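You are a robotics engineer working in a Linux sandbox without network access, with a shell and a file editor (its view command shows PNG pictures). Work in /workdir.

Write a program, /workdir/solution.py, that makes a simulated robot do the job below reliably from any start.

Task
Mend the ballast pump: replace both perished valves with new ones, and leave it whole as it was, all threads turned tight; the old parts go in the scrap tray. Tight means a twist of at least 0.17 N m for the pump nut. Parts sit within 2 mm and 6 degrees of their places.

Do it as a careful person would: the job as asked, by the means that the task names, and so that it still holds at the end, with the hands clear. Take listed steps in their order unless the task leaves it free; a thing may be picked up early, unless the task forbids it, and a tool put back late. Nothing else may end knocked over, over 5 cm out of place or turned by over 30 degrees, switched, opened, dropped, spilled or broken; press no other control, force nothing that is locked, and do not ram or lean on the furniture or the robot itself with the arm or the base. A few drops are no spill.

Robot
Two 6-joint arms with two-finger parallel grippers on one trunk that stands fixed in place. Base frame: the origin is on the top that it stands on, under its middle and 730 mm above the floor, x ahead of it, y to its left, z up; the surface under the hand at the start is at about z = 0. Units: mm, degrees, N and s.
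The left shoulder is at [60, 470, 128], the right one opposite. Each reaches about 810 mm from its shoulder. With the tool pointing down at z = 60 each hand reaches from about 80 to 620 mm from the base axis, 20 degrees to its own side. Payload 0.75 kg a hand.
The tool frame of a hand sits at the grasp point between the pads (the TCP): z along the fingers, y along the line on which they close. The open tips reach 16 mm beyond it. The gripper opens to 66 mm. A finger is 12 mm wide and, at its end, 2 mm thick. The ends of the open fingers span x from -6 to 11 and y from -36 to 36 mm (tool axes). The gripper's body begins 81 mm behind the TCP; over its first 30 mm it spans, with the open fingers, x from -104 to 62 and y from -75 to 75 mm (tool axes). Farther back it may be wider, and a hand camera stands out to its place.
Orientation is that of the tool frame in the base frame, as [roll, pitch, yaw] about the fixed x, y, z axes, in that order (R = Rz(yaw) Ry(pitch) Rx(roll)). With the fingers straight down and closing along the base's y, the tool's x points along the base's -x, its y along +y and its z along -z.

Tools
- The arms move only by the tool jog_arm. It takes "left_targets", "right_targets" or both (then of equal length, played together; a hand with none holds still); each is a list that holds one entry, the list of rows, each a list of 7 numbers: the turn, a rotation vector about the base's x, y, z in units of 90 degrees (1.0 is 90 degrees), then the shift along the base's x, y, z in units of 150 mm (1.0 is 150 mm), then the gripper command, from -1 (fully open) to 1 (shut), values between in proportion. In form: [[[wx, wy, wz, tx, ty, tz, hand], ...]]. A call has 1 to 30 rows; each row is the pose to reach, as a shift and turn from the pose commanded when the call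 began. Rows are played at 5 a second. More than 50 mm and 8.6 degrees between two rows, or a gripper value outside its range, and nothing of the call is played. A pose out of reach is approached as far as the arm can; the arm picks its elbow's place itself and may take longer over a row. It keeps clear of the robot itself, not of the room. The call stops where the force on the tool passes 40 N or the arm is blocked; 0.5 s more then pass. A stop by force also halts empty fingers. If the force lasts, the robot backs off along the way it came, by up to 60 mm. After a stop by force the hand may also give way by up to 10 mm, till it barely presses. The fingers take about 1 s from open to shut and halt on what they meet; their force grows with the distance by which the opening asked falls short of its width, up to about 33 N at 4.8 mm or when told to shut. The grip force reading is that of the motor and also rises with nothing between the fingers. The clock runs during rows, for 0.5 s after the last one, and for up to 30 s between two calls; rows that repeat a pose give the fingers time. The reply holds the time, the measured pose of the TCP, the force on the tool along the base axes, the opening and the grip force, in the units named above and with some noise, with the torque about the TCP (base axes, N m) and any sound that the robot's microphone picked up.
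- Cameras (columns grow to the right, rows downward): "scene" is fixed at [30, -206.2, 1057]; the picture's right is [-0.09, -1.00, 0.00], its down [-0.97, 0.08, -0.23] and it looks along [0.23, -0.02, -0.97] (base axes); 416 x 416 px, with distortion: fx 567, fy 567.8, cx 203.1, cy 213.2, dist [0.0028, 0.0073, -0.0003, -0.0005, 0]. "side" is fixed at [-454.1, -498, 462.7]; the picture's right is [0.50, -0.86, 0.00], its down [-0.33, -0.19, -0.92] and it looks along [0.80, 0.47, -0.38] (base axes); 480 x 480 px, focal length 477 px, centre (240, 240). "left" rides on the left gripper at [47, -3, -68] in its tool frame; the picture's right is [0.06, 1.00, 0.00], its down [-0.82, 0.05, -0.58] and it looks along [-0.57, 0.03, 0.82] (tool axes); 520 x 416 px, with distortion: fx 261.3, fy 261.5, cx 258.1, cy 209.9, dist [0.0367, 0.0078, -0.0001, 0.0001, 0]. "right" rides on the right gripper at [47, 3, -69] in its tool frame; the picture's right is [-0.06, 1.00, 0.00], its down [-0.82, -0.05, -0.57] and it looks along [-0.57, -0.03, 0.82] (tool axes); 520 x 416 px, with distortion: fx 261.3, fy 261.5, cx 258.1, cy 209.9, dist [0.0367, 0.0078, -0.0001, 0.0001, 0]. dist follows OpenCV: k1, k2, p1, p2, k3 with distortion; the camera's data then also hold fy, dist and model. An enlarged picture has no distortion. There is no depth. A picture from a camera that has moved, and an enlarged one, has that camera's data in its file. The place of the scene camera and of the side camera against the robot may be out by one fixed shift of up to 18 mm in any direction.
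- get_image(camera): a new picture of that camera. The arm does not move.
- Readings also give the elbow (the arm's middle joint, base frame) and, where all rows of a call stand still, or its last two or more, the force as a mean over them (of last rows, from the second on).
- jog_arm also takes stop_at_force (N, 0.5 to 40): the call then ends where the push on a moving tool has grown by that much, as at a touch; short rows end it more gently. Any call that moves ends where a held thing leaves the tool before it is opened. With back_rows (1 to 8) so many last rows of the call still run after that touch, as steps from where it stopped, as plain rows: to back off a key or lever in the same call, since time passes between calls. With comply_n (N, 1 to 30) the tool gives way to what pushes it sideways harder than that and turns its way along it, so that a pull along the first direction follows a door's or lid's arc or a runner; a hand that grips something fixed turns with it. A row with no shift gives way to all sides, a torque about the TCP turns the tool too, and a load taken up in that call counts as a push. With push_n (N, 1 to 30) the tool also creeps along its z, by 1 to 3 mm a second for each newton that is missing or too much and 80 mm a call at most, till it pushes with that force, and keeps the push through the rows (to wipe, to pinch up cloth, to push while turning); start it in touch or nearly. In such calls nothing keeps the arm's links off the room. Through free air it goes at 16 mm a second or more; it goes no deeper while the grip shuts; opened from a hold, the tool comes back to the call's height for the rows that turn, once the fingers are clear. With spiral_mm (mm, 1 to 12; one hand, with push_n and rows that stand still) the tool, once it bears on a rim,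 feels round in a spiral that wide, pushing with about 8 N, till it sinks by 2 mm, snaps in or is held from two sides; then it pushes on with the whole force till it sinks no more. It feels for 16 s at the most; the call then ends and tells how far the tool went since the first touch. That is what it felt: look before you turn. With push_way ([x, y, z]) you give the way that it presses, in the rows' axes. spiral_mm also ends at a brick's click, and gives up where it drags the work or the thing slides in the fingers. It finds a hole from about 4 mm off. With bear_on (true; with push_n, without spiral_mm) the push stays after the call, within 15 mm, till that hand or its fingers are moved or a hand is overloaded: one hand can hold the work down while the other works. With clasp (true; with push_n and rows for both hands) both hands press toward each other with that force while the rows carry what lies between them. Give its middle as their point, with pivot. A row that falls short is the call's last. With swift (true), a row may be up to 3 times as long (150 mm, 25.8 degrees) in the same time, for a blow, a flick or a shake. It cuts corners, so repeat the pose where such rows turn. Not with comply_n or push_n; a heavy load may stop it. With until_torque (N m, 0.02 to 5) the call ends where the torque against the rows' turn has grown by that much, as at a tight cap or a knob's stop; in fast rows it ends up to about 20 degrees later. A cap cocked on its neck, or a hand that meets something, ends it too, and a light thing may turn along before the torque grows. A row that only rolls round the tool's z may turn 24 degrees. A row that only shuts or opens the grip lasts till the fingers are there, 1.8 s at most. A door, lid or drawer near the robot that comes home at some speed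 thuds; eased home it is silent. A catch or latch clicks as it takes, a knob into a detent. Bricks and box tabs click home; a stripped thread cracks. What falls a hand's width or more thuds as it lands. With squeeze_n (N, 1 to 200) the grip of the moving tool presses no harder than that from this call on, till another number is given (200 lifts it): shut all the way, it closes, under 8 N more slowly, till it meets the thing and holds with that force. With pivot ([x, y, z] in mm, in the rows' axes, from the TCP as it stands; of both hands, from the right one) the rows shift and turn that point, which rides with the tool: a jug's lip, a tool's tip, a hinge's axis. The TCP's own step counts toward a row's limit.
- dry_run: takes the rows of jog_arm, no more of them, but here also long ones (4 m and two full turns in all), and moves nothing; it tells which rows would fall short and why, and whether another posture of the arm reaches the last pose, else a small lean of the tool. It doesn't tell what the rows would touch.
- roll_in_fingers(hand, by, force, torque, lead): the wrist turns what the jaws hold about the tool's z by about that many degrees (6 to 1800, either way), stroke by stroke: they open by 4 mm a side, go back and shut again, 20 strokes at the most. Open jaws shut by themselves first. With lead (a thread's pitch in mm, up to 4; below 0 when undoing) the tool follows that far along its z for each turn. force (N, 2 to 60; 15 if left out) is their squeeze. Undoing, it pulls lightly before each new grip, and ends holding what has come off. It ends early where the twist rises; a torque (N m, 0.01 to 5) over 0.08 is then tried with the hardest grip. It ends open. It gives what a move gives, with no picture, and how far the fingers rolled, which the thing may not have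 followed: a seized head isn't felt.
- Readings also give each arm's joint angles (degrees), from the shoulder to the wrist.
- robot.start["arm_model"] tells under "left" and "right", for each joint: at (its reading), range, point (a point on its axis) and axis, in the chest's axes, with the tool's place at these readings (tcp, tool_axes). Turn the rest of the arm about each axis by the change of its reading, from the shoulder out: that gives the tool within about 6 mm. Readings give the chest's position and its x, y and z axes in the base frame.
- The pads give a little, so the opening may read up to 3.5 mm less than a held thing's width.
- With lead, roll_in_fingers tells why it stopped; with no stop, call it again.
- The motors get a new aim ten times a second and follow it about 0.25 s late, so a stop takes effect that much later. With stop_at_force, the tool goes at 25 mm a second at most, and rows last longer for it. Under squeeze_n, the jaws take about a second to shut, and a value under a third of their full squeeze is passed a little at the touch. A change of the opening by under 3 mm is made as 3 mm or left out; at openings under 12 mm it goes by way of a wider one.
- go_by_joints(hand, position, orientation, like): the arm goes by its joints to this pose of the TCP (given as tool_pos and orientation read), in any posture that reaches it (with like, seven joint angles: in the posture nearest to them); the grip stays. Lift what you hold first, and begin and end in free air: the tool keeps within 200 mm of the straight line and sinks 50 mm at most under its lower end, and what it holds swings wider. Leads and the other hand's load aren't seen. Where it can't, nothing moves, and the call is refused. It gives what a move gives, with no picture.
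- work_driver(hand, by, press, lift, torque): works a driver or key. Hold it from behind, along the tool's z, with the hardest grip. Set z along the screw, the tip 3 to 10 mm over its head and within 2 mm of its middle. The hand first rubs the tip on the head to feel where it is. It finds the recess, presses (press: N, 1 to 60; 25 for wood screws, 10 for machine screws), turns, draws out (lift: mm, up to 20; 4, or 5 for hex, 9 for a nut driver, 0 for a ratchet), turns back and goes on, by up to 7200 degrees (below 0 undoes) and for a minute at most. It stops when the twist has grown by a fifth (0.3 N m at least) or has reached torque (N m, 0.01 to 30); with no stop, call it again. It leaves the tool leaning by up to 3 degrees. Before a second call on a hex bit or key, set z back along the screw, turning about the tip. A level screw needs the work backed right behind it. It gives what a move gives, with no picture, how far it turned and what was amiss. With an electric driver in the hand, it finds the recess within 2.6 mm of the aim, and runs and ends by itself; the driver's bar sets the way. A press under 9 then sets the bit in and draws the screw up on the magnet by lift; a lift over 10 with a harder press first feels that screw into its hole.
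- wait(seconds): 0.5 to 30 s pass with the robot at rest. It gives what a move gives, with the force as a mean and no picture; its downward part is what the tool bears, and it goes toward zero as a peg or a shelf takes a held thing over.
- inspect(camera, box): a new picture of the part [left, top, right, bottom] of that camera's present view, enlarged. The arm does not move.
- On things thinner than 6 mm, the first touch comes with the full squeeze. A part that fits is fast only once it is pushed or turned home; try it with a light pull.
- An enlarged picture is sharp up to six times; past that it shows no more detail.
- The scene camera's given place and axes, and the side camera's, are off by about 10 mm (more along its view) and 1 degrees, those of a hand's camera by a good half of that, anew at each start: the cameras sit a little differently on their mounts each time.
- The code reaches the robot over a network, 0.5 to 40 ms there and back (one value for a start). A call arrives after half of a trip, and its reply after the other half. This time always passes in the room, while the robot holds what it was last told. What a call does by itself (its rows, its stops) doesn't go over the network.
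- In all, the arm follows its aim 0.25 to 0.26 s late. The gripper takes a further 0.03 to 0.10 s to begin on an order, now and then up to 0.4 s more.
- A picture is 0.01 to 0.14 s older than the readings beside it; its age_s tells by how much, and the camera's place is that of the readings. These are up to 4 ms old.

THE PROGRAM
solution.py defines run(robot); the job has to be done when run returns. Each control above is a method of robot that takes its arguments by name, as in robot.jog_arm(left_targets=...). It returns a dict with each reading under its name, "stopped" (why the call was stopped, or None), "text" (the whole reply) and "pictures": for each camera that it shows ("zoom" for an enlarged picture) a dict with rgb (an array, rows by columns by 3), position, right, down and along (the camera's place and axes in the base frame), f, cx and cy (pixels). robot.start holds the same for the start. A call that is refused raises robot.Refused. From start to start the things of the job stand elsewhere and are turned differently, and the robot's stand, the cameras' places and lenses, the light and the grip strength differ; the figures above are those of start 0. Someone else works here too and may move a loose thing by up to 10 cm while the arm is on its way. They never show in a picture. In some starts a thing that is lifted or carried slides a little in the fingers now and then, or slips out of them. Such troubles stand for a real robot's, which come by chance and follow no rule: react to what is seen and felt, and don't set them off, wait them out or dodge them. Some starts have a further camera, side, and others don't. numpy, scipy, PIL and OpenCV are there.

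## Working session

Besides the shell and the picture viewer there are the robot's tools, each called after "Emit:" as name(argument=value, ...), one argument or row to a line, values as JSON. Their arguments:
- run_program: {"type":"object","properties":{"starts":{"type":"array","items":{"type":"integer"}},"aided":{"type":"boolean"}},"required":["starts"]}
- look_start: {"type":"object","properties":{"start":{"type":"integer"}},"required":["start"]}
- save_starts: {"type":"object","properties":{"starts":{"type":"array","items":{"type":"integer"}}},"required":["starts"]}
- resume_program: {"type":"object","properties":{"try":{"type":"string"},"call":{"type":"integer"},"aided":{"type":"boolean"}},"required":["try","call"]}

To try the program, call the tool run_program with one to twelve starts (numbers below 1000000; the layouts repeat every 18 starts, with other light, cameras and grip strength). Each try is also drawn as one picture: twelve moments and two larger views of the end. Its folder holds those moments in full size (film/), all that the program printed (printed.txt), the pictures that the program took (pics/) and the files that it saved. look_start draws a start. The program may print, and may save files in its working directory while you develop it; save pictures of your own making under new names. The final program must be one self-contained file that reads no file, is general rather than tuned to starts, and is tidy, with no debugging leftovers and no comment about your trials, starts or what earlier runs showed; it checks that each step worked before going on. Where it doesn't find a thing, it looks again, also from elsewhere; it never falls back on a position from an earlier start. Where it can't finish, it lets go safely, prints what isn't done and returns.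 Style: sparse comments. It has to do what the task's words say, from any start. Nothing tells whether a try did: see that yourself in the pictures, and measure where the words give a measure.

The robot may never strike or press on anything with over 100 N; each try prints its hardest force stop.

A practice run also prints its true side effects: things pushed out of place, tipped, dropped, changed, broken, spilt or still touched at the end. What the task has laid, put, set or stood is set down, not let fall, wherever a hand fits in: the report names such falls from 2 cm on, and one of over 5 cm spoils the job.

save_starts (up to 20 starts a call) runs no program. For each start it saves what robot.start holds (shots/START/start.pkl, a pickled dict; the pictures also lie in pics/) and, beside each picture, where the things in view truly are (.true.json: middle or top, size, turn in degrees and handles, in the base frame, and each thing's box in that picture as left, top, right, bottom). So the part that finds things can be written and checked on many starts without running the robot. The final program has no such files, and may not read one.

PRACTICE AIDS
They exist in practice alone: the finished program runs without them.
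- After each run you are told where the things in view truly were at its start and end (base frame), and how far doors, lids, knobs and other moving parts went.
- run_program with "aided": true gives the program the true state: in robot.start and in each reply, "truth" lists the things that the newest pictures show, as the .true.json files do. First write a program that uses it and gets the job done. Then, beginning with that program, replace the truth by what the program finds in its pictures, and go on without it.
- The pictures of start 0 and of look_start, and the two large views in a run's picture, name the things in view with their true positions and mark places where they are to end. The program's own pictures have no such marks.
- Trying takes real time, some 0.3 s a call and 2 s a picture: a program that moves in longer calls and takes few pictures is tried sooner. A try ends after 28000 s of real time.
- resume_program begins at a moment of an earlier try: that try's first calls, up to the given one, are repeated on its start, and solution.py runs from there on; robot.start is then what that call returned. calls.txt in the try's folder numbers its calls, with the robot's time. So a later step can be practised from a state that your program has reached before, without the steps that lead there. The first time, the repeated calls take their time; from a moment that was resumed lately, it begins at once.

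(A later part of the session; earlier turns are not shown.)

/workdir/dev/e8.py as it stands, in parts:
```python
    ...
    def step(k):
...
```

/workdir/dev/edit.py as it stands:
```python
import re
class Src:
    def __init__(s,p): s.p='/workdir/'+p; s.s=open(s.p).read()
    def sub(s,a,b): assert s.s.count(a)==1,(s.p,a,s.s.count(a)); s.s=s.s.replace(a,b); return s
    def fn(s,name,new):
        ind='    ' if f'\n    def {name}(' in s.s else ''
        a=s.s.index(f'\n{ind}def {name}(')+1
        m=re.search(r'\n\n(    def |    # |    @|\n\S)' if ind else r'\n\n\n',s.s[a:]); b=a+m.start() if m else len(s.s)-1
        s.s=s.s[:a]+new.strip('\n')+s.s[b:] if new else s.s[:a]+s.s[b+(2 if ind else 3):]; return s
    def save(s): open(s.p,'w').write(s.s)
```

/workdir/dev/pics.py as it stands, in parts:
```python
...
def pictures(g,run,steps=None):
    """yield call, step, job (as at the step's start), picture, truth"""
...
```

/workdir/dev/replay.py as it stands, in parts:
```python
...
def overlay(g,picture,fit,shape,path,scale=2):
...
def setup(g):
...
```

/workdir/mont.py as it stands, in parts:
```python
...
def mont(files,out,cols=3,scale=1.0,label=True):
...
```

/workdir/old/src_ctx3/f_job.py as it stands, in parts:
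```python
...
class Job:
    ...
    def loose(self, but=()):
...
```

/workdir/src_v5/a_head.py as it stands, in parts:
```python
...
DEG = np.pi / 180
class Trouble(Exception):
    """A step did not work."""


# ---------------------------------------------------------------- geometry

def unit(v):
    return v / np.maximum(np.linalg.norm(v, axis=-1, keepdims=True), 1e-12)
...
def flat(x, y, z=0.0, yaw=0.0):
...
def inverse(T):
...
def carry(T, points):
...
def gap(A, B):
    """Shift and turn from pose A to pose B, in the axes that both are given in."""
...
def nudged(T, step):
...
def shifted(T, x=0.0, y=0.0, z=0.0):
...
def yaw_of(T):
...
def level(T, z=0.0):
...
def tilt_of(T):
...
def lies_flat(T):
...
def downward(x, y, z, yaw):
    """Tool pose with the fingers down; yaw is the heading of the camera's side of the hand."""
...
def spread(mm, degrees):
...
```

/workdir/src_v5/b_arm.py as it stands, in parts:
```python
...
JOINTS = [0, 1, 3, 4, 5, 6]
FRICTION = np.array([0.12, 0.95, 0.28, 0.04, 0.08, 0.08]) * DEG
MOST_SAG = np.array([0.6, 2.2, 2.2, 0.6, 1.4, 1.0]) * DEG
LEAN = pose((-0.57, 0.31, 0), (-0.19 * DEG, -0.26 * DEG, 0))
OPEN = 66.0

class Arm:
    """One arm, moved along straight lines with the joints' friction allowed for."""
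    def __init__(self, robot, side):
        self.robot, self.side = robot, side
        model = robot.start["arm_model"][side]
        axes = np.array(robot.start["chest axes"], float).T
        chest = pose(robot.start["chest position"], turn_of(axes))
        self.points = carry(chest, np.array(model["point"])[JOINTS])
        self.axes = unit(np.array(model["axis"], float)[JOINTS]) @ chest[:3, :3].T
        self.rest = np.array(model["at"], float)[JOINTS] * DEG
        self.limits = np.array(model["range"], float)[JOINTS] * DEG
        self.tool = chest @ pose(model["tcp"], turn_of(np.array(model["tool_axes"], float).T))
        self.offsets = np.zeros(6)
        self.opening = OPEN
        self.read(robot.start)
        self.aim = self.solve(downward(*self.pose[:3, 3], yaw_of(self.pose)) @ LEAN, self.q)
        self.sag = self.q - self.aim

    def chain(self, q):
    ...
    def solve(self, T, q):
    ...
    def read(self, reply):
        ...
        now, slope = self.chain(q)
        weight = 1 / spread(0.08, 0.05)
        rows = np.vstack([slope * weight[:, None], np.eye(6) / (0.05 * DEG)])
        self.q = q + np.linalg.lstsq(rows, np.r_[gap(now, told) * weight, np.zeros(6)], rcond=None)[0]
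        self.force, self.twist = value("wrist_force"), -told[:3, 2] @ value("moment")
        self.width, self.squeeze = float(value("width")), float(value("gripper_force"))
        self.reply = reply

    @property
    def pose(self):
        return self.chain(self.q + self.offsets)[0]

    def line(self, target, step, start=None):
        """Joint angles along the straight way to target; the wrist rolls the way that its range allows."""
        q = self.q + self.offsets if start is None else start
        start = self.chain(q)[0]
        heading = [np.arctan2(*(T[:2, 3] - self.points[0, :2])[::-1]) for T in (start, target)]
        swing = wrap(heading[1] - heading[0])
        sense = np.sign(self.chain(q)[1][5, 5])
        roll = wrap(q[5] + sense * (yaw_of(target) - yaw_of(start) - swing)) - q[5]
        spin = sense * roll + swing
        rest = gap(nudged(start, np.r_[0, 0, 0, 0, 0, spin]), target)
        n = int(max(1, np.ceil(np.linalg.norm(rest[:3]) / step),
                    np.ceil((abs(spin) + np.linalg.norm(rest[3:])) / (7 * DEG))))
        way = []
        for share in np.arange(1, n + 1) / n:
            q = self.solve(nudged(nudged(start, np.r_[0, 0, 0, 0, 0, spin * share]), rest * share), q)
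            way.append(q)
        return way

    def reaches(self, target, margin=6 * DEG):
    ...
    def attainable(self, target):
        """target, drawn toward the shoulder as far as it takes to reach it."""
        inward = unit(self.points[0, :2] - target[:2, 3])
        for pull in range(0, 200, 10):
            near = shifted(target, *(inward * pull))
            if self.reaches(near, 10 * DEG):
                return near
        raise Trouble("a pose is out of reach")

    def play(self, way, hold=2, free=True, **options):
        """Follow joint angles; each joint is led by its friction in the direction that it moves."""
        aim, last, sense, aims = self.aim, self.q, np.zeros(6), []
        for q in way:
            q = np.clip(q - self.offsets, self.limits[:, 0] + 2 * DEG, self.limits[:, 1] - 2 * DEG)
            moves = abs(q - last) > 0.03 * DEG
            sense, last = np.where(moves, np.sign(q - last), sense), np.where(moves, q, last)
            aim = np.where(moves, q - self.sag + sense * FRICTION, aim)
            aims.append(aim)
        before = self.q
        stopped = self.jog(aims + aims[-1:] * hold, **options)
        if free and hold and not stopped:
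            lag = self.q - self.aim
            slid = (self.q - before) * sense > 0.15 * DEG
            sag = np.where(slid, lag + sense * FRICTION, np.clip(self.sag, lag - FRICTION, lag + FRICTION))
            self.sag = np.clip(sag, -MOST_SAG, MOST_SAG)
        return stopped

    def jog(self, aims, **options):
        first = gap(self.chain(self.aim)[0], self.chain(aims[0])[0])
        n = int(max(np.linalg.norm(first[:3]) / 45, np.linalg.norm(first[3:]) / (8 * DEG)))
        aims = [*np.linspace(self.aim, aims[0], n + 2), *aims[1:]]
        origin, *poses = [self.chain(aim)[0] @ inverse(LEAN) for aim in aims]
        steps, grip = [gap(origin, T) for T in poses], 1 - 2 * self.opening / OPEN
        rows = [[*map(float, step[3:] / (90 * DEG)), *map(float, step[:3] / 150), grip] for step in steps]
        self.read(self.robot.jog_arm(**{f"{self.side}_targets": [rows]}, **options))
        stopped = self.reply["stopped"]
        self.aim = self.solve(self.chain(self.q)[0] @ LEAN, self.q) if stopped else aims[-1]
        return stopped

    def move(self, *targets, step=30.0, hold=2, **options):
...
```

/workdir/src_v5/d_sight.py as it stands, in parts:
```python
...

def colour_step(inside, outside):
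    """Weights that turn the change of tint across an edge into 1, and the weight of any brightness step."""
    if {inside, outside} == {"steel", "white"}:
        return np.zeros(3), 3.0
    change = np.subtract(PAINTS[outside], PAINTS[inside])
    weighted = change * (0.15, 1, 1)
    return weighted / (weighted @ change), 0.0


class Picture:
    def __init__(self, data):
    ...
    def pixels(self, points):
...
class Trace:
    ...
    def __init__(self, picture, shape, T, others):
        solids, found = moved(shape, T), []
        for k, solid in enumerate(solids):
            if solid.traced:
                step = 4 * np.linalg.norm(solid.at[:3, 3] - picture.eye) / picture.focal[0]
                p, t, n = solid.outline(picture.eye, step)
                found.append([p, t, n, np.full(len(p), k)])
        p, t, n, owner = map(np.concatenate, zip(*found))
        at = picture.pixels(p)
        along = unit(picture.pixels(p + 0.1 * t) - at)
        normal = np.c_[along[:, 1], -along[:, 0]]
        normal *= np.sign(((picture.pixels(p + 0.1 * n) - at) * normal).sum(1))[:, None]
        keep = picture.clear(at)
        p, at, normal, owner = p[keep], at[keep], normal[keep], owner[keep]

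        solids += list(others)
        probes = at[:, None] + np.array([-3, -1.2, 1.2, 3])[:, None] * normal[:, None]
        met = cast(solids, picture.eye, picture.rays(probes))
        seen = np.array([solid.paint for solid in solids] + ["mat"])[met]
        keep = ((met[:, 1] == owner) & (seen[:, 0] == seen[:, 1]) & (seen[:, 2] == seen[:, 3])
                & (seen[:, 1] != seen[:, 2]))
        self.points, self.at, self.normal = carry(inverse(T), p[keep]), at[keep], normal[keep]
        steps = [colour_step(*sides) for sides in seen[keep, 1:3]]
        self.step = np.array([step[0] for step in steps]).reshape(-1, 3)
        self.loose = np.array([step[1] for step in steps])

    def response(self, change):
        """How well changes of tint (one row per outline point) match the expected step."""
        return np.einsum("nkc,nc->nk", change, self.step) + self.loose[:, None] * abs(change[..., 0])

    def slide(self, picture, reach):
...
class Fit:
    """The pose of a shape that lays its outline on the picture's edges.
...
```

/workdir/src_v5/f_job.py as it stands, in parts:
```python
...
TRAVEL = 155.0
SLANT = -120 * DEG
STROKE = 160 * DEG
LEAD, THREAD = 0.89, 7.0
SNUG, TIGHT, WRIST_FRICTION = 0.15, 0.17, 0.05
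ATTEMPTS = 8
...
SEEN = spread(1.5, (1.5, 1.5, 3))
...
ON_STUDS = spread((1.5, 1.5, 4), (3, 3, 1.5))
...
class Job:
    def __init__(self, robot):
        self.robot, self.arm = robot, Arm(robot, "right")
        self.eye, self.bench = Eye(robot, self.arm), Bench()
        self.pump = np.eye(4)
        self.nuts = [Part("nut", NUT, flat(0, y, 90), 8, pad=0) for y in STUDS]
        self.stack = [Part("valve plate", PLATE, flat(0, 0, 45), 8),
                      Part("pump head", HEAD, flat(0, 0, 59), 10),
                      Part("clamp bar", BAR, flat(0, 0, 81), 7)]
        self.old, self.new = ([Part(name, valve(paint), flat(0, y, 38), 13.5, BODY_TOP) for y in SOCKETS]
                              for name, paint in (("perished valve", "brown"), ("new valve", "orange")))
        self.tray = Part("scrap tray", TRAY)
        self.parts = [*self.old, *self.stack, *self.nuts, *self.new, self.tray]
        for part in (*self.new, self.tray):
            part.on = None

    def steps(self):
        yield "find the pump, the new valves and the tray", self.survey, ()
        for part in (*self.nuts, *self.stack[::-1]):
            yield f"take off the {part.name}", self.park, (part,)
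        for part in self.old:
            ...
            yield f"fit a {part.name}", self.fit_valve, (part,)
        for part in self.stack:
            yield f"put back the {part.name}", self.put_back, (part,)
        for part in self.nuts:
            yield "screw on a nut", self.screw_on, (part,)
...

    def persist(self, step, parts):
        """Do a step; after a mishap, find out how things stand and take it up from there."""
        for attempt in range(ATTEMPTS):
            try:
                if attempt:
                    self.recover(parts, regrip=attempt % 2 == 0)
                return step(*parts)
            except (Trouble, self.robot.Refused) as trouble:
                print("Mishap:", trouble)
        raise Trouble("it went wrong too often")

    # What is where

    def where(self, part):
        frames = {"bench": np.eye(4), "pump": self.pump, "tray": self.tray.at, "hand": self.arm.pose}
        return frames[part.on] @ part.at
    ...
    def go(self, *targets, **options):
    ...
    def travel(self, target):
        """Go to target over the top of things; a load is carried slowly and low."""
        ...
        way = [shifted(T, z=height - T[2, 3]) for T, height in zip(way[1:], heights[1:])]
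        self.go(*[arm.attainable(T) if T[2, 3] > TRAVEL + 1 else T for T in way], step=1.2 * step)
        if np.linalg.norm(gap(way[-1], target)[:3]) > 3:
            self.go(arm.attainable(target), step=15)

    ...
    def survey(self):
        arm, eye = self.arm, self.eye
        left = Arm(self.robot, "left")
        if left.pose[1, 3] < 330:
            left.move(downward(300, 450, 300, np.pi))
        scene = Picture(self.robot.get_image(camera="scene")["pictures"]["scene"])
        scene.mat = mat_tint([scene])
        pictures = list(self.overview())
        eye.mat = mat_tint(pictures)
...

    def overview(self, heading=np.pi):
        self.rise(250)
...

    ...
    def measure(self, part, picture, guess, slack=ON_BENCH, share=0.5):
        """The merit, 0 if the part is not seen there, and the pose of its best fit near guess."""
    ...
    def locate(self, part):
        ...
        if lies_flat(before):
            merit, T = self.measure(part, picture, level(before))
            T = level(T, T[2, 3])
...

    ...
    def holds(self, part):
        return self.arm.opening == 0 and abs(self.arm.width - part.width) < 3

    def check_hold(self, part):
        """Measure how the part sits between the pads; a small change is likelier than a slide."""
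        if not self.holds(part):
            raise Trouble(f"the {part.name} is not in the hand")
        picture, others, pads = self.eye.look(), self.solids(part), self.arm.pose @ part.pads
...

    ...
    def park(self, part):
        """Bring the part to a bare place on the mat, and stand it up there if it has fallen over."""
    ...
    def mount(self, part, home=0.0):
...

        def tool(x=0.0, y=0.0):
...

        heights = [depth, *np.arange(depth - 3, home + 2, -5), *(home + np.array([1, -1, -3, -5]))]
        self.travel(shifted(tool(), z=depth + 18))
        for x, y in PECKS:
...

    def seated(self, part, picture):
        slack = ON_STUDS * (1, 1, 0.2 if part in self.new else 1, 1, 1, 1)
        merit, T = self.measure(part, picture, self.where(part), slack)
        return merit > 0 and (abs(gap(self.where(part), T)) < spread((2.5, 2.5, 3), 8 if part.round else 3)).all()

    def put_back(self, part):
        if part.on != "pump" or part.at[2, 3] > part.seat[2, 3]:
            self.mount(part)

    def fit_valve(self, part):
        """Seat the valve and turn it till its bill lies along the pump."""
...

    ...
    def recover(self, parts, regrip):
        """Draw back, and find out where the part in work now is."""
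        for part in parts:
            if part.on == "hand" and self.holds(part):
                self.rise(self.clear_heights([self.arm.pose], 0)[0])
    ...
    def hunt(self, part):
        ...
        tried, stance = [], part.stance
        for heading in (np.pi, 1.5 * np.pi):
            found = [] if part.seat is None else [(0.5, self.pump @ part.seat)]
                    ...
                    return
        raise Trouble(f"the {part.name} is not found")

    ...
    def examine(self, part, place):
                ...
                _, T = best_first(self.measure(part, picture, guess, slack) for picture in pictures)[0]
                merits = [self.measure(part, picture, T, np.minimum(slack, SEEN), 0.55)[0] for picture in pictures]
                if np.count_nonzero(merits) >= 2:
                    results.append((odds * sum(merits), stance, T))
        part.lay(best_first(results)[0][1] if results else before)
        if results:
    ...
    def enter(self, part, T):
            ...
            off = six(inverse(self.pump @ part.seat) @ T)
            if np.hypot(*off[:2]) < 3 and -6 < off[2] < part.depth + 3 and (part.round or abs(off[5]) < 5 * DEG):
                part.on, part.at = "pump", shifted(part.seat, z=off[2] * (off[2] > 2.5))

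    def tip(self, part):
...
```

```bash
cd /workdir && python3 - <<'E'
import sys; sys.path.insert(0,'dev')
from edit import Src
s=Src('src/b_arm.py')
s.sub('''FRICTION = np.array([0.12, 0.95, 0.28, 0.04, 0.08, 0.08]) * DEG
MOST_SAG = np.array([0.6, 2.2, 2.2, 0.6, 1.4, 1.0]) * DEG
LEAN = pose((-0.57, 0.31, 0), (-0.19 * DEG, -0.26 * DEG, 0))
''','''MOST_SAG = np.array([0.6, 2.4, 1.6, 0.6, 1.2, 1.0]) * DEG
''')
s.sub('''        self.offsets = np.zeros(6)
        self.opening = OPEN
        self.read(robot.start)
        self.aim = self.solve(downward(*self.pose[:3, 3], yaw_of(self.pose)) @ LEAN, self.q)
        self.sag = self.q - self.aim
''','''        self.offsets, self.sag = np.zeros(6), np.zeros(6)
        self.opening = OPEN
        self.read(robot.start)
        self.anchor()
''')
s.sub('''    def line(self, target''','''    def friction(self, q):
        """How far each joint trails its aim; the shoulder's friction grows with the reach."""
        reach = np.linalg.norm(self.chain(q)[0][:2, 3] - self.points[0, :2])
        return np.array([0.08, 0.42 + reach / 900, 0.26, 0.02, 0.06, 0.08]) * DEG

    def anchor(self):
        """Command the present pose outright, since rows only count from the last command."""
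        self.aim = self.q - self.sag
        T = self.chain(self.aim)[0]
        angles = Rotation.from_matrix(T[:3, :3]).as_euler("xyz", degrees=True)
        self.read(self.robot.go_by_joints(hand=self.side, position=T[:3, 3].tolist(), orientation=angles.tolist(),
                                          like=list(map(float, self.reply[f"{self.side}_joint angles"]))))

    def line(self, target''')
s.sub("if self.reaches(near, 10 * DEG):","if self.reaches(near, np.array([10, 10, 10, 10, 10, -10]) * DEG):")
s.sub('''            aim = np.where(moves, q - self.sag + sense * FRICTION, aim)
''','''            friction = self.friction(q)
            aim = np.where(moves, q - self.sag + sense * friction, aim)
''')
s.sub("sag = np.where(slid, lag + sense * FRICTION, np.clip(self.sag, lag - FRICTION, lag + FRICTION))","sag = np.where(slid, lag + sense * friction, np.clip(self.sag, lag - friction, lag + friction))")
s.sub("[self.chain(aim)[0] @ inverse(LEAN) for aim in aims]","[self.chain(aim)[0] for aim in aims]")
s.sub('''        stopped = self.reply["stopped"]
        self.aim = self.solve(self.chain(self.q)[0] @ LEAN, self.q) if stopped else aims[-1]
        return stopped
''','''        self.aim, stopped = aims[-1], self.reply["stopped"]
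        if stopped:
            self.anchor()
        return stopped
''')
s.save()

s=Src('src/d_sight.py')
s.fn('colour_step','''
def colour_step(inside, outside):
    """Weights that turn the change of tint across an edge into 1; and for metal, which may look dark or
    glare, the weight of any brightness step and the part of that step that doesn't count."""
    if {inside, outside} == {"steel", "white"}:
        return 0, 0, 0, 3.0, 0
    change = np.subtract(PAINTS[outside], PAINTS[inside])
    weighted = change * (0.15, 1, 1)
    return *weighted / (weighted @ change), 1.5 * (inside == "brass"), 0.4
''')
s.sub('''        steps = [colour_step(*sides) for sides in seen[keep, 1:3]]
        self.step = np.array([step[0] for step in steps]).reshape(-1, 3)
        self.loose = np.array([step[1] for step in steps])
''','''        self.steps = np.reshape([colour_step(*sides) for sides in seen[keep, 1:3]], (-1, 1, 5))
''')
s.sub('''        return np.einsum("nkc,nc->nk", change, self.step) + self.loose[:, None] * abs(change[..., 0])
''','''        gloss = self.steps[..., 3] * np.maximum(abs(change[..., 0]) - self.steps[..., 4], 0)
        return (change * self.steps[..., :3]).sum(-1) + gloss
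''')
s.save()
E
cat > dev/nutfit.py <<'E'
"""brass fits of logged runs with and without the gloss term"""
import sys; sys.path.insert(0,'/workdir/dev')
from pics import *
import glob
g=globals(); setup(g)
cs=colour_step; res=[]
for run in sorted(glob.glob('/workdir/runs/028*')):
    run=run.split('/')[-1]; L=open(f'/workdir/runs/{run}/log.txt').read()
    fits={}
    for m in re.finditer(r'> (locate|seated) nut\n\s*fit #(\d+) brass share (\S+) n \d+ d \[.*?\] at \[(.*?)\]',L): fits[int(m.group(2))]=(m.group(1),np.array(m.group(4).split(),float))
    for c,k,job,p,truth in pictures(g,run,[1,2,13,14]):
        if c in fits and fits[c][0]=='locate':
            T=flat(*fits[c][1][:2]+(1.5,-1.5),0); out=[]
            for gain in (0,1):
                g['colour_step']=lambda a,b: (lambda r: r if gain or a!='brass' else (*r[:3],0,0))(cs(a,b))
                f=Fit(p,NUT,T,ON_BENCH,[]); out.append((f.share,*f.pose[:3,3]))
            res.append((run,c,*out))
A=np.array([r[2] for r in res]); B=np.array([r[3] for r in res])
print(len(A),'share pct',np.percentile(A[:,0],[0,5,25,50]),np.percentile(B[:,0],[0,5,25,50]))
d=np.linalg.norm((A-B)[:,1:3],axis=1); print('diff',np.percentile(d,[50,75,90,100]))
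for r,x in zip(res,d):
    if x>0.5 or r[3][0]<0.7: print(r[0],r[1],fm(r[2],2),fm(r[3],2))
E
python3 dev/nutfit.py
```

```text
81 share pct [0.43 0.5  0.74 0.84] [0.49 0.62 0.77 0.87]
diff [0.05 0.12 0.24 1.16]
028_start104 644 [0.59 108.54 -269.30 -0.03] [0.62 108.44 -269.24 -0.03]
028_start104 649 [0.47 108.11 -268.86 -0.06] [0.49 107.45 -269.49 0.01]
028_start104 688 [0.62 108.41 -269.25 -0.02] [0.68 108.41 -269.06 -0.05]
028_start104 692 [0.50 108.25 -268.67 -0.05] [0.50 108.27 -268.65 -0.06]
028_start104 732 [0.56 108.15 -269.44 -0.02] [0.62 108.12 -269.42 -0.02]
028_start104 735 [0.50 108.32 -268.50 -0.07] [0.54 108.35 -268.62 -0.07]
028_start106 806 [0.66 264.88 -15.92 -0.05] [0.81 264.28 -16.14 -0.02]
028_start92 113 [0.47 229.20 -303.06 -0.04] [0.80 228.61 -303.73 0.30]
028_start92 793 [0.69 228.73 -302.60 -0.06] [0.69 228.36 -302.78 -0.05]
028_start93 693 [0.75 145.63 20.90 -0.04] [0.69 145.65 20.81 -0.04]
028_start96 1113 [0.43 97.38 -122.33 -0.03] [0.70 96.44 -123.01 0.49]
```

```bash
cd /workdir && cat > /tmp/a.py <<'E'
import sys; sys.path.insert(0,'/workdir/dev')
from pics import *
g=globals(); setup(g)
ims=[]
for run,step,cs,xy in (('028_start104',13,(644,649,692),(108,-269)),('028_start92',1,(113,),(229,-303)),('028_start96',14,(1113,),(97,-122)),('028_start93',14,(693,),(145.6,21))):
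  for c,k,job,p,truth in pictures(g,run,[step,13]):
    if c in cs:
        fit=Fit(p,NUT,flat(xy[0]+1.5,xy[1]-1.5),ON_BENCH,[])
        f=f'/tmp/o_{len(ims)}.png'; overlay(g,p,fit,NUT,f,6); ims.append(f)
        u=p.pixels(carry(fit.pose,[0,0,7]))*6; Image.open(f).crop((u[0]-270,u[1]-270,u[0]+270,u[1]+270)).save(f)
        for zs in (0.7,3):
            f2=Fit(p,NUT,flat(xy[0]+1.5,xy[1]-1.5),spread((8,8,zs),(.3,.3,10)),[]); print(run,c,zs,'%.2f'%f2.share,pf(f2.pose))
os.system('python3 /workdir/mont.py /tmp/m.png 3 0.9 '+' '.join(ims))
E
python3 /tmp/a.py
```

```text
028_start104 644 0.7 0.62 [108.4 -269.2 -0.0] t[-0.0 -0.0] y-1.2
028_start104 644 3 0.70 [108.6 -268.8 -1.2] t[-0.0 -0.0] y-5.3
028_start104 649 0.7 0.47 [107.9 -269.1 -0.0] t[0.0 -0.0] y0.6
028_start104 649 3 0.50 [108.5 -268.0 -2.5] t[0.0 -0.0] y9.6
028_start104 692 0.7 0.52 [108.2 -268.7 -0.0] t[0.0 -0.0] y-0.3
028_start104 692 3 0.48 [108.6 -267.9 -2.3] t[0.0 -0.0] y8.1
028_start92 113 0.7 0.76 [228.7 -303.8 0.2] t[-0.0 -0.0] y5.0
028_start92 113 3 0.93 [228.3 -304.2 1.7] t[-0.0 -0.0] y-1.4
028_start96 1113 0.7 0.74 [96.5 -123.0 0.5] t[0.0 -0.0] y-2.4
028_start96 1113 3 0.46 [97.6 -121.4 -2.2] t[0.0 -0.0] y7.5
028_start93 693 0.7 0.75 [145.6 20.9 -0.0] t[-0.0 -0.0] y1.9
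028_start93 693 3 0.69 [146.0 21.1 -1.4] t[0.0 -0.0] y-7.3
```

View /tmp/m.png

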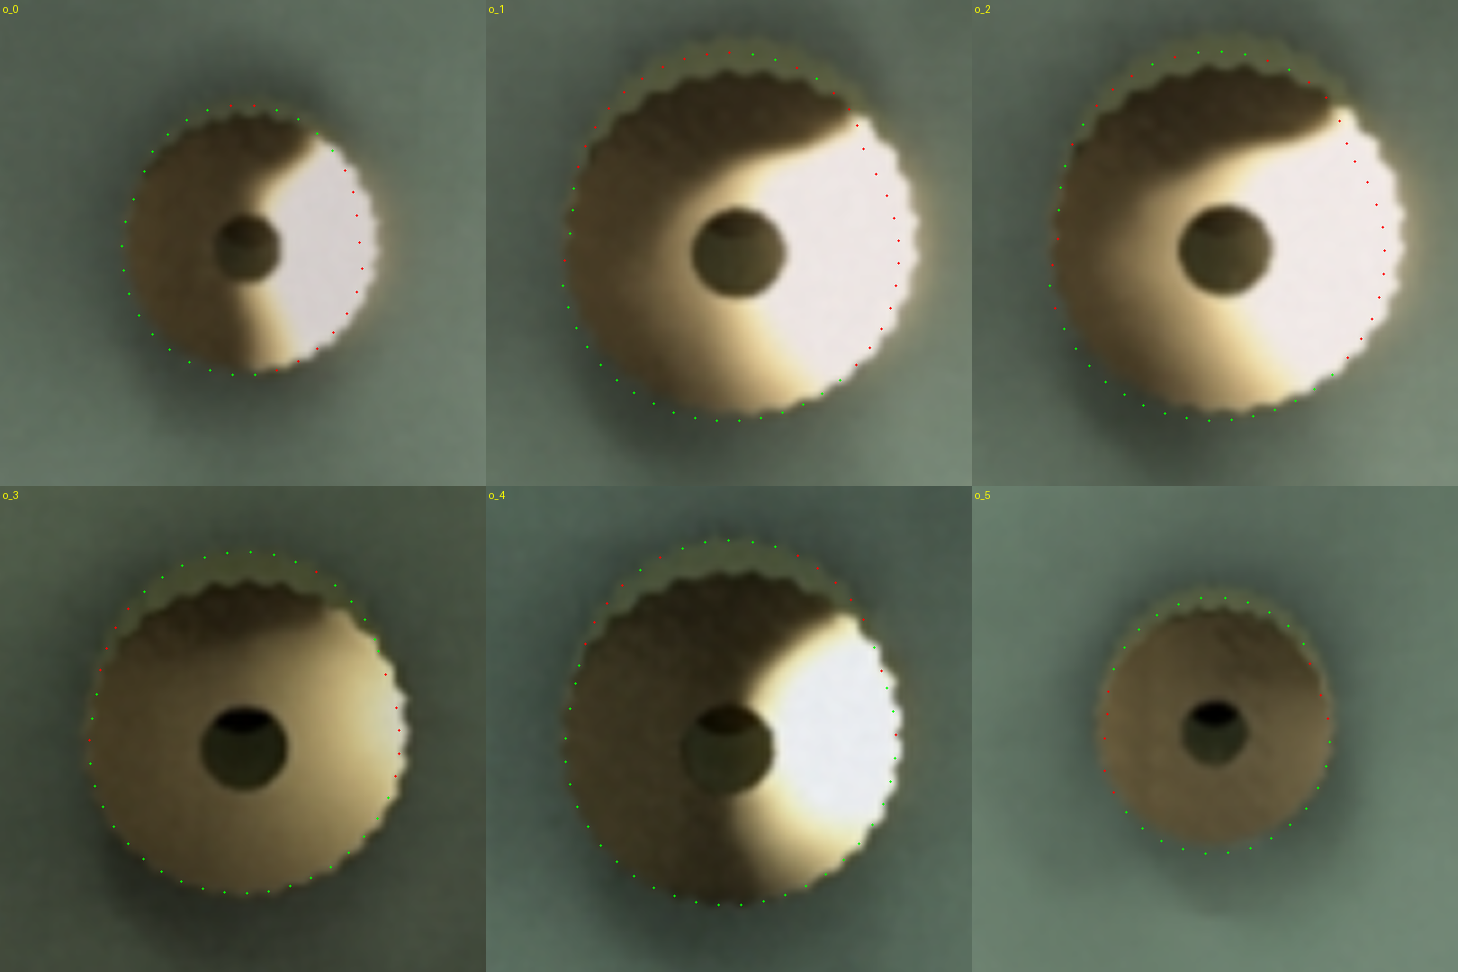

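```bash
cd /workdir && python3 - <<'E'
import sys; sys.path.insert(0,'dev')
from edit import Src
s=Src('src/a_head.py')
s.sub('''    """A step did not work."""
''','''    """A step did not work."""


class Lost(Trouble):
    """A part is nowhere to be seen."""
''').save()

s=Src('src/b_arm.py')
s.sub('''    def line(self, target''','''    @property
    def loaded(self):
        return self.opening == 0 and self.width > 3

    def line(self, target''').save()

s=Src('src/f_job.py')
s.sub('''        for part in self.stack:
            yield f"put back the {part.name}", self.put_back, (part,)
''','''        for part, step in zip(self.stack, (self.cover_valves, self.put_back, self.put_back)):
            yield f"put back the {part.name}", step, (part,)
''')
s.fn('persist','''
    def persist(self, step, parts):
        """Do a step; after a mishap, find out how things stand and take it up from there."""
        troubles = []
        while len(troubles) < ATTEMPTS and sum(isinstance(trouble, Lost) for trouble in troubles) < 2:
            self.attempt = len(troubles)
            try:
                if troubles:
                    self.recover(parts, regrip=len(troubles) % 2 == 0)
                return step(*parts)
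            except (Trouble, self.robot.Refused) as trouble:
                print("Mishap:", trouble)
                troubles.append(trouble)
        raise Lost(troubles[-1]) if isinstance(troubles[-1], Lost) else Trouble(troubles[-1])
''')
s.sub('''        self.pump = np.eye(4)
''','''        self.pump, self.attempt = np.eye(4), 0
''')
s.sub('''        self.go(*[arm.attainable(T) if T[2, 3] > TRAVEL + 1 else T for T in way], step=1.2 * step)
''','''        self.go(*map(arm.attainable, way), step=1.2 * step)
''')
s.sub('''        left = Arm(self.robot, "left")
        if left.pose[1, 3] < 330:
            left.move(downward(300, 450, 300, np.pi))
''','''        if not self.attempt and self.robot.start["left_tool_pos"][1] < 330:
            Arm(self.robot, "left").move(downward(300, 450, 300, np.pi))
''')
s.sub("pictures = list(self.overview())","pictures = list(self.overview(HEADINGS[self.attempt % 2]))")
s.sub("def overview(self, heading=np.pi):","def overview(self, heading):")
s.sub("for heading in (np.pi, 1.5 * np.pi):","for heading in HEADINGS:")
s.sub("SLANT = -120 * DEG\n","SLANT = -120 * DEG\nHEADINGS = 180 * DEG, 270 * DEG\n")
s.sub("merit, T = self.measure(part, picture, level(before))","merit, T = self.measure(part, picture, level(before), share=0.35 if part.round else 0.5)")
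s.sub('''        return self.arm.opening == 0 and abs(self.arm.width - part.width) < 3
''','''        return self.arm.loaded and -4 < self.arm.width - part.width < 3
''')
s.sub('''        if not self.holds(part):
            raise Trouble(f"the {part.name} is not in the hand")''','''        if not self.arm.loaded:
            raise Trouble(f"the {part.name} is not in the hand")''')
s.sub('''            if not self.holds(part):
                raise Trouble(f"the {part.name} does not come along")''','''            if not arm.loaded:
                raise Trouble(f"the {part.name} does not come along")''')
s.sub('''if part.on == "hand" and self.holds(part):''','''if part.on == "hand" and self.arm.loaded:''')
s.sub("self.travel(shifted(tool(), z=depth + 18))","self.travel(shifted(tool(), z=depth + 22))")
s.fn('seated','''
    def seated(self, part, picture):
        """Whether the part is seen in its place; it can't lie deeper, so a fit that says so is given leeway."""
        slack = ON_STUDS * (1, 1, 0.2 if part in self.new else 1, 1, 1, 1)
        merit, T = self.measure(part, picture, self.where(part), slack, 0.4 if part.round else 0.5)
        off = gap(self.where(part), T)
        leeway = np.clip(-off[2], 0, 4)
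        return merit > 0 and (abs(off) < spread(np.array([2.5, 2.5, 3]) + leeway, 8 if part.round else 3)).all()
''')
s.sub('''    def fit_valve(self, part):''','''    def cover_valves(self, plate):
        """Put back the valve plate; after a mishap with it, the valves under it are checked first."""
        if self.attempt and plate.over_pump:
            self.park(plate)
            for part in self.new:
                self.persist(self.fit_valve, (part,))
            plate.over_pump = False
        self.put_back(plate)

    def fit_valve(self, part):''')
s.sub('''        raise Trouble(f"the {part.name} is not found")''','''        raise Lost(f"the {part.name} is not found")''')
s.save()
E
grep -n "def examine" -A 32 src/f_job.py | head -5
```

```text
692:    def examine(self, part, place):
693-        """Find how the part lies near a place, from several pictures; whether it is there."""
694-        pictures, before, results = self.look_round(part, place), part.stance, []
695-        for stance in [before if way == "upright" and before == "upside down" else way for way in part.stances]:
696-            part.lay(stance)
```

```bash
cd /workdir && python3 - <<'E'
import sys; sys.path.insert(0,'dev')
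from edit import Src
s=Src('src/f_job.py')
s.fn('cover_valves','''
    def cover_valves(self, plate):
        """Put back the valve plate; if it may have fallen on the valves, check them first."""
        if self.attempt and plate.on != "hand":
            if plate.on == "pump" or not lies_flat(plate.at):
                self.park(plate)
            for part in self.new:
                self.persist(self.fit_valve, (part,))
        self.put_back(plate)
''')
s.sub('''                merits = [self.measure(part, picture, T, np.minimum(slack, SEEN), 0.55)[0] for picture in pictures]
                if np.count_nonzero(merits) >= 2:
                    results.append((odds * sum(merits), stance, T))
''','''                fits = [self.measure(part, picture, T, np.minimum(slack, SEEN), 0.55) for picture in pictures]
                steps = [gap(T, found) for merit, found in fits if merit]
                if len(steps) >= 2:
                    results.append((odds * sum(merit for merit, _ in fits), stance, nudged(T, np.median(steps, 0))))
''')
s.sub('''            if np.hypot(*off[:2]) < 3 and -6 < off[2] < part.depth + 3 and (part.round or abs(off[5]) < 5 * DEG):
                part.on, part.at = "pump", shifted(part.seat, z=off[2] * (off[2] > 2.5))
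''','''            if np.hypot(*off[:2]) < 4.5 and -6 < off[2] < part.depth + 3 and (part.round or abs(off[5]) < 5 * DEG):
                raised = off[2] > (2.5 if part.round or tilt_of(T) > 5 * DEG else 10)
                part.on, part.at = "pump", shifted(part.seat, z=off[2] * raised)
''')
s.save()
E
cat dev/x3.py; cat dev/common.py | head -30
```

```text
# practice only: let parts go during the lift
import random
_done=set(); _take0=Job.take; _rng=random.Random()
def _take(s,part):
    key=(id(part),part.spot is None)
    if part.on=='hand' or key in _done or not globals().get('DROP',lambda s,p:True)(s,part): return _take0(s,part)
    _done.add(key); go=s.go; z0=[None]; H=_rng.uniform(*globals().get('DROPH',(25,42))); fell=[False]; origin=part.on
    def drop():
        fell[0]=True; s.arm.grip(s.arm.width+4); s.arm.grip(0); s.robot.wait(seconds=1.5); s.eye.look()
        say('SLID dropped',part.name,'from',origin,'%.0f'%(s.arm.pose[2,3]-z0[0]),_truth(part.name))
    def go2(*t,**o):
        if part.on=='hand' and z0[0] is None: z0[0]=s.arm.pose[2,3]
        go(*t,**o)
        if part.on=='hand' and not fell[0] and s.arm.pose[2,3]-z0[0]>H-5: drop()
    s.go=go2
    try: _take0(s,part)
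    finally: del s.go
    if not fell[0]: go(shifted(s.arm.pose,z=z0[0]+H-s.arm.pose[2,3]),step=12); drop(); raise Trouble('dropped')
Job.take=_take
import pickle, glob, os, sys, json
import numpy as np
np.set_printoptions(precision=2, suppress=True, linewidth=220)
from PIL import Image
def load_src(g, upto='z'):
    for f in sorted(glob.glob('/workdir/src/*.py')):
        if os.path.basename(f)[0]<=upto: exec(compile(open(f).read(),f,'exec'),g)
```

```bash
cd /workdir && ls && wc -l src/*.py && cat mk.sh && cat src/a_head.py src/b_arm.py
```

```text
dev
mk.sh
mont.py
old
pics
runs
shots
solution.py
src
src_v4
src_v5
start0
  117 src/a_head.py
  178 src/b_arm.py
  151 src/c_solids.py
  328 src/d_sight.py
  164 src/e_room.py
  758 src/f_job.py
 1696 total
#!/bin/bash
# mk.sh [extra python lines...] : dev build ; mk.sh final : final build
cd /workdir
if [ "$1" = final ]; then cat src/*.py > solution.py; else { cat src/*.py dev/wrap.py; for a in "$@"; do if [ -f "$a" ]; then cat "$a"; else echo "$a"; fi; done; } > solution.py; fi
python3 -c "import ast;ast.parse(open('solution.py').read())"
"""Mend the ballast pump with the right arm.

The hand camera is fitted to shape models of the fingers, the pump and its parts; every
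grip and every placing is aimed by these fits and checked afterwards.
Units: mm, N and, unless a name says degrees, radians. Poses are 4 x 4 matrices.
"""
import cv2
import numpy as np
from scipy.ndimage import maximum_filter1d
from scipy.spatial.transform import Rotation

DEG = np.pi / 180


class Trouble(Exception):
    """A step did not work."""


class Lost(Trouble):
    """A part is nowhere to be seen."""


# ---------------------------------------------------------------- geometry

def unit(v):
    return v / np.maximum(np.linalg.norm(v, axis=-1, keepdims=True), 1e-12)


def pose(shift=(0, 0, 0), turn=(0, 0, 0)):
    T = np.eye(4)
    T[:3, :3] = cv2.Rodrigues(np.array(turn, float))[0]
    T[:3, 3] = shift
    return T


def flat(x, y, z=0.0, yaw=0.0):
    return pose((x, y, z), (0, 0, yaw))


def inverse(T):
    out = np.eye(4)
    out[:3, :3] = T[:3, :3].T
    out[:3, 3] = -T[:3, :3].T @ T[:3, 3]
    return out


def carry(T, points):
    return np.asarray(points, float) @ T[:3, :3].T + T[:3, 3]


def turn_of(R):
    return Rotation.from_matrix(R[:3, :3]).as_rotvec()


def six(T):
    return np.r_[T[:3, 3], turn_of(T)]


def gap(A, B):
    """Shift and turn from pose A to pose B, in the axes that both are given in."""
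    return np.r_[B[:3, 3] - A[:3, 3], turn_of(B[:3, :3] @ A[:3, :3].T)]


def nudged(T, step):
    out = pose(T[:3, 3] + step[:3], step[3:])
    out[:3, :3] = out[:3, :3] @ T[:3, :3]
    return out


def shifted(T, x=0.0, y=0.0, z=0.0):
    return pose((x, y, z)) @ T


def yaw_of(T):
    return np.arctan2(T[1, 0], T[0, 0])


def level(T, z=0.0):
    return flat(T[0, 3], T[1, 3], z, yaw_of(T))


def tilt_of(T):
    return np.arccos(np.clip(abs(T[2, 2]), 0, 1))


def lies_flat(T):
    return tilt_of(T) < 3 * DEG and T[2, 3] < 3.5


def apart(A, B):
    return np.linalg.norm(A[:2, 3] - B[:2, 3])


def wrap(angle, period=2 * np.pi):
    return (angle + period / 2) % period - period / 2


def downward(x, y, z, yaw):
    """Tool pose with the fingers down; yaw is the heading of the camera's side of the hand."""
    return flat(x, y, z, yaw) @ np.diag([1.0, -1, -1, 1])


def spread(mm, degrees):
    return np.r_[np.broadcast_to(mm, 3), np.broadcast_to(degrees, 3) * DEG]


def lattice(*axes):
    return np.stack(np.meshgrid(*axes, indexing="ij"), -1).reshape(-1, len(axes)).astype(float)


def best_first(scored):
    return sorted(scored, key=lambda item: -item[0])


def linearised(function, x):
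    value = function(x)
    return value, np.stack([function(x + d) - value for d in np.eye(len(x)) * 1e-5], 1) / 1e-5


# ---------------------------------------------------------------- the arm

JOINTS = [0, 1, 3, 4, 5, 6]
MOST_SAG = np.array([0.6, 2.4, 1.6, 0.6, 1.2, 1.0]) * DEG
OPEN = 66.0


class Arm:
    """One arm, moved along straight lines with the joints' friction allowed for."""

    def __init__(self, robot, side):
        self.robot, self.side = robot, side
        model = robot.start["arm_model"][side]
        axes = np.array(robot.start["chest axes"], float).T
        chest = pose(robot.start["chest position"], turn_of(axes))
        self.points = carry(chest, np.array(model["point"])[JOINTS])
        self.axes = unit(np.array(model["axis"], float)[JOINTS]) @ chest[:3, :3].T
        self.rest = np.array(model["at"], float)[JOINTS] * DEG
        self.limits = np.array(model["range"], float)[JOINTS] * DEG
        self.tool = chest @ pose(model["tcp"], turn_of(np.array(model["tool_axes"], float).T))
        self.offsets, self.sag = np.zeros(6), np.zeros(6)
        self.opening = OPEN
        self.read(robot.start)
        self.anchor()

    def chain(self, q):
        T, columns = np.eye(4), []
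        for point, axis, angle in zip(self.points, self.axes, q - self.rest):
            columns.append((carry(T, point), T[:3, :3] @ axis))
            link = pose(turn=axis * angle)
            link[:3, 3] = point - link[:3, :3] @ point
            T = T @ link
        T = T @ self.tool
        points, axes = map(np.array, zip(*columns))
        return T, np.c_[np.cross(axes, T[:3, 3] - points), axes].T

    def solve(self, T, q):
        for _ in range(30):
            now, slope = self.chain(q)
            step = np.linalg.lstsq(slope, gap(now, T), rcond=None)[0]
            q = q + step * min(1, 0.4 / max(abs(step).max(), 1e-9))
            if abs(step).max() < 1e-5:
                return q
        raise Trouble("a pose is out of reach")

    def read(self, reply):
        def value(name):
            return np.array(reply[f"{self.side}_{name}"], float)

        q = value("joint angles")[JOINTS] * DEG
        told = pose(value("tool_pos"), Rotation.from_euler("xyz", value("orientation"), degrees=True).as_rotvec())
        now, slope = self.chain(q)
        weight = 1 / spread(0.08, 0.05)
        rows = np.vstack([slope * weight[:, None], np.eye(6) / (0.05 * DEG)])
        self.q = q + np.linalg.lstsq(rows, np.r_[gap(now, told) * weight, np.zeros(6)], rcond=None)[0]
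        self.force, self.twist = value("wrist_force"), -told[:3, 2] @ value("moment")
        self.width, self.squeeze = float(value("width")), float(value("gripper_force"))
        self.reply = reply

    @property
    def pose(self):
        return self.chain(self.q + self.offsets)[0]

    def friction(self, q):
        """How far each joint trails its aim; the shoulder's friction grows with the reach."""
        reach = np.linalg.norm(self.chain(q)[0][:2, 3] - self.points[0, :2])
        return np.array([0.08, 0.42 + reach / 900, 0.26, 0.02, 0.06, 0.08]) * DEG

    def anchor(self):
        """Command the present pose outright, since rows only count from the last command."""
        self.aim = self.q - self.sag
        T = self.chain(self.aim)[0]
        angles = Rotation.from_matrix(T[:3, :3]).as_euler("xyz", degrees=True)
        self.read(self.robot.go_by_joints(hand=self.side, position=T[:3, 3].tolist(), orientation=angles.tolist(),
                                          like=list(map(float, self.reply[f"{self.side}_joint angles"]))))

    @property
    def loaded(self):
        return self.opening == 0 and self.width > 3

    def line(self, target, step, start=None):
        """Joint angles along the straight way to target; the wrist rolls the way that its range allows."""
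        q = self.q + self.offsets if start is None else start
        start = self.chain(q)[0]
        heading = [np.arctan2(*(T[:2, 3] - self.points[0, :2])[::-1]) for T in (start, target)]
        swing = wrap(heading[1] - heading[0])
        sense = np.sign(self.chain(q)[1][5, 5])
        roll = wrap(q[5] + sense * (yaw_of(target) - yaw_of(start) - swing)) - q[5]
        spin = sense * roll + swing
        rest = gap(nudged(start, np.r_[0, 0, 0, 0, 0, spin]), target)
        n = int(max(1, np.ceil(np.linalg.norm(rest[:3]) / step),
                    np.ceil((abs(spin) + np.linalg.norm(rest[3:])) / (7 * DEG))))
        way = []
        for share in np.arange(1, n + 1) / n:
            q = self.solve(nudged(nudged(start, np.r_[0, 0, 0, 0, 0, spin * share]), rest * share), q)
            way.append(q)
        return way

    def reaches(self, target, margin=6 * DEG):
        try:
            q = self.line(target, 80)[-1] - self.offsets
        except Trouble:
            return False
        return bool(((q > self.limits[:, 0] + margin) & (q < self.limits[:, 1] - margin)).all())

    def attainable(self, target):
        """target, drawn toward the shoulder as far as it takes to reach it."""
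        inward = unit(self.points[0, :2] - target[:2, 3])
        for pull in range(0, 200, 10):
            near = shifted(target, *(inward * pull))
            if self.reaches(near, np.array([10, 10, 10, 10, 10, -10]) * DEG):
                return near
        raise Trouble("a pose is out of reach")

    def play(self, way, hold=2, free=True, **options):
        """Follow joint angles; each joint is led by its friction in the direction that it moves."""
        aim, last, sense, aims = self.aim, self.q, np.zeros(6), []
        for q in way:
            q = np.clip(q - self.offsets, self.limits[:, 0] + 2 * DEG, self.limits[:, 1] - 2 * DEG)
            moves = abs(q - last) > 0.03 * DEG
            sense, last = np.where(moves, np.sign(q - last), sense), np.where(moves, q, last)
            friction = self.friction(q)
            aim = np.where(moves, q - self.sag + sense * friction, aim)
            aims.append(aim)
        before = self.q
        stopped = self.jog(aims + aims[-1:] * hold, **options)
        if free and hold and not stopped:
            lag = self.q - self.aim
            slid = (self.q - before) * sense > 0.15 * DEG
            sag = np.where(slid, lag + sense * friction, np.clip(self.sag, lag - friction, lag + friction))
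            self.sag = np.clip(sag, -MOST_SAG, MOST_SAG)
        return stopped

    def jog(self, aims, **options):
        first = gap(self.chain(self.aim)[0], self.chain(aims[0])[0])
        n = int(max(np.linalg.norm(first[:3]) / 45, np.linalg.norm(first[3:]) / (8 * DEG)))
        aims = [*np.linspace(self.aim, aims[0], n + 2), *aims[1:]]
        origin, *poses = [self.chain(aim)[0] for aim in aims]
        steps, grip = [gap(origin, T) for T in poses], 1 - 2 * self.opening / OPEN
        rows = [[*map(float, step[3:] / (90 * DEG)), *map(float, step[:3] / 150), grip] for step in steps]
        self.read(self.robot.jog_arm(**{f"{self.side}_targets": [rows]}, **options))
        self.aim, stopped = aims[-1], self.reply["stopped"]
        if stopped:
            self.anchor()
        return stopped

    def move(self, *targets, step=30.0, hold=2, **options):
        way = []
        for target in targets:
            way += self.line(target, step, way[-1] if way else None)
        while way:
            part, way = way[:24], way[24:]
            stopped = self.play(part, 0 if way else hold, **options)
            if stopped:
                return stopped
        return None

    def settle(self, target, within, tries=4):
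        """Move in free air until the tool is within so many mm sideways; after so many tries less will do."""
        for k in range(tries + 6):
            miss, limit = gap(self.pose, target), within * max(1, 1 + (k - tries) / 3)
            if (np.hypot(*miss[:2]) < limit and abs(miss[2]) < 2.5 * limit
                    and np.linalg.norm(miss[3:]) < max(limit, 0.5) * DEG):
                return
            if self.move(target) or self.force[2] > 12:
                return

    def roll(self, angle, step=22 * DEG, **options):
        """Turn the last joint alone, to this angle; the others are told to stay where they are."""
        still, change = self.q - self.sag, np.r_[np.zeros(5), angle - self.q[5]]
        n = int(abs(change[5]) / step) + 1
        return self.jog([still + change * min(k, n) / n for k in range(n + 2)], **options)

    def grip(self, opening):
        self.opening = float(np.clip(opening, 0, OPEN))
        self.jog([self.q - self.sag] * 3)
```

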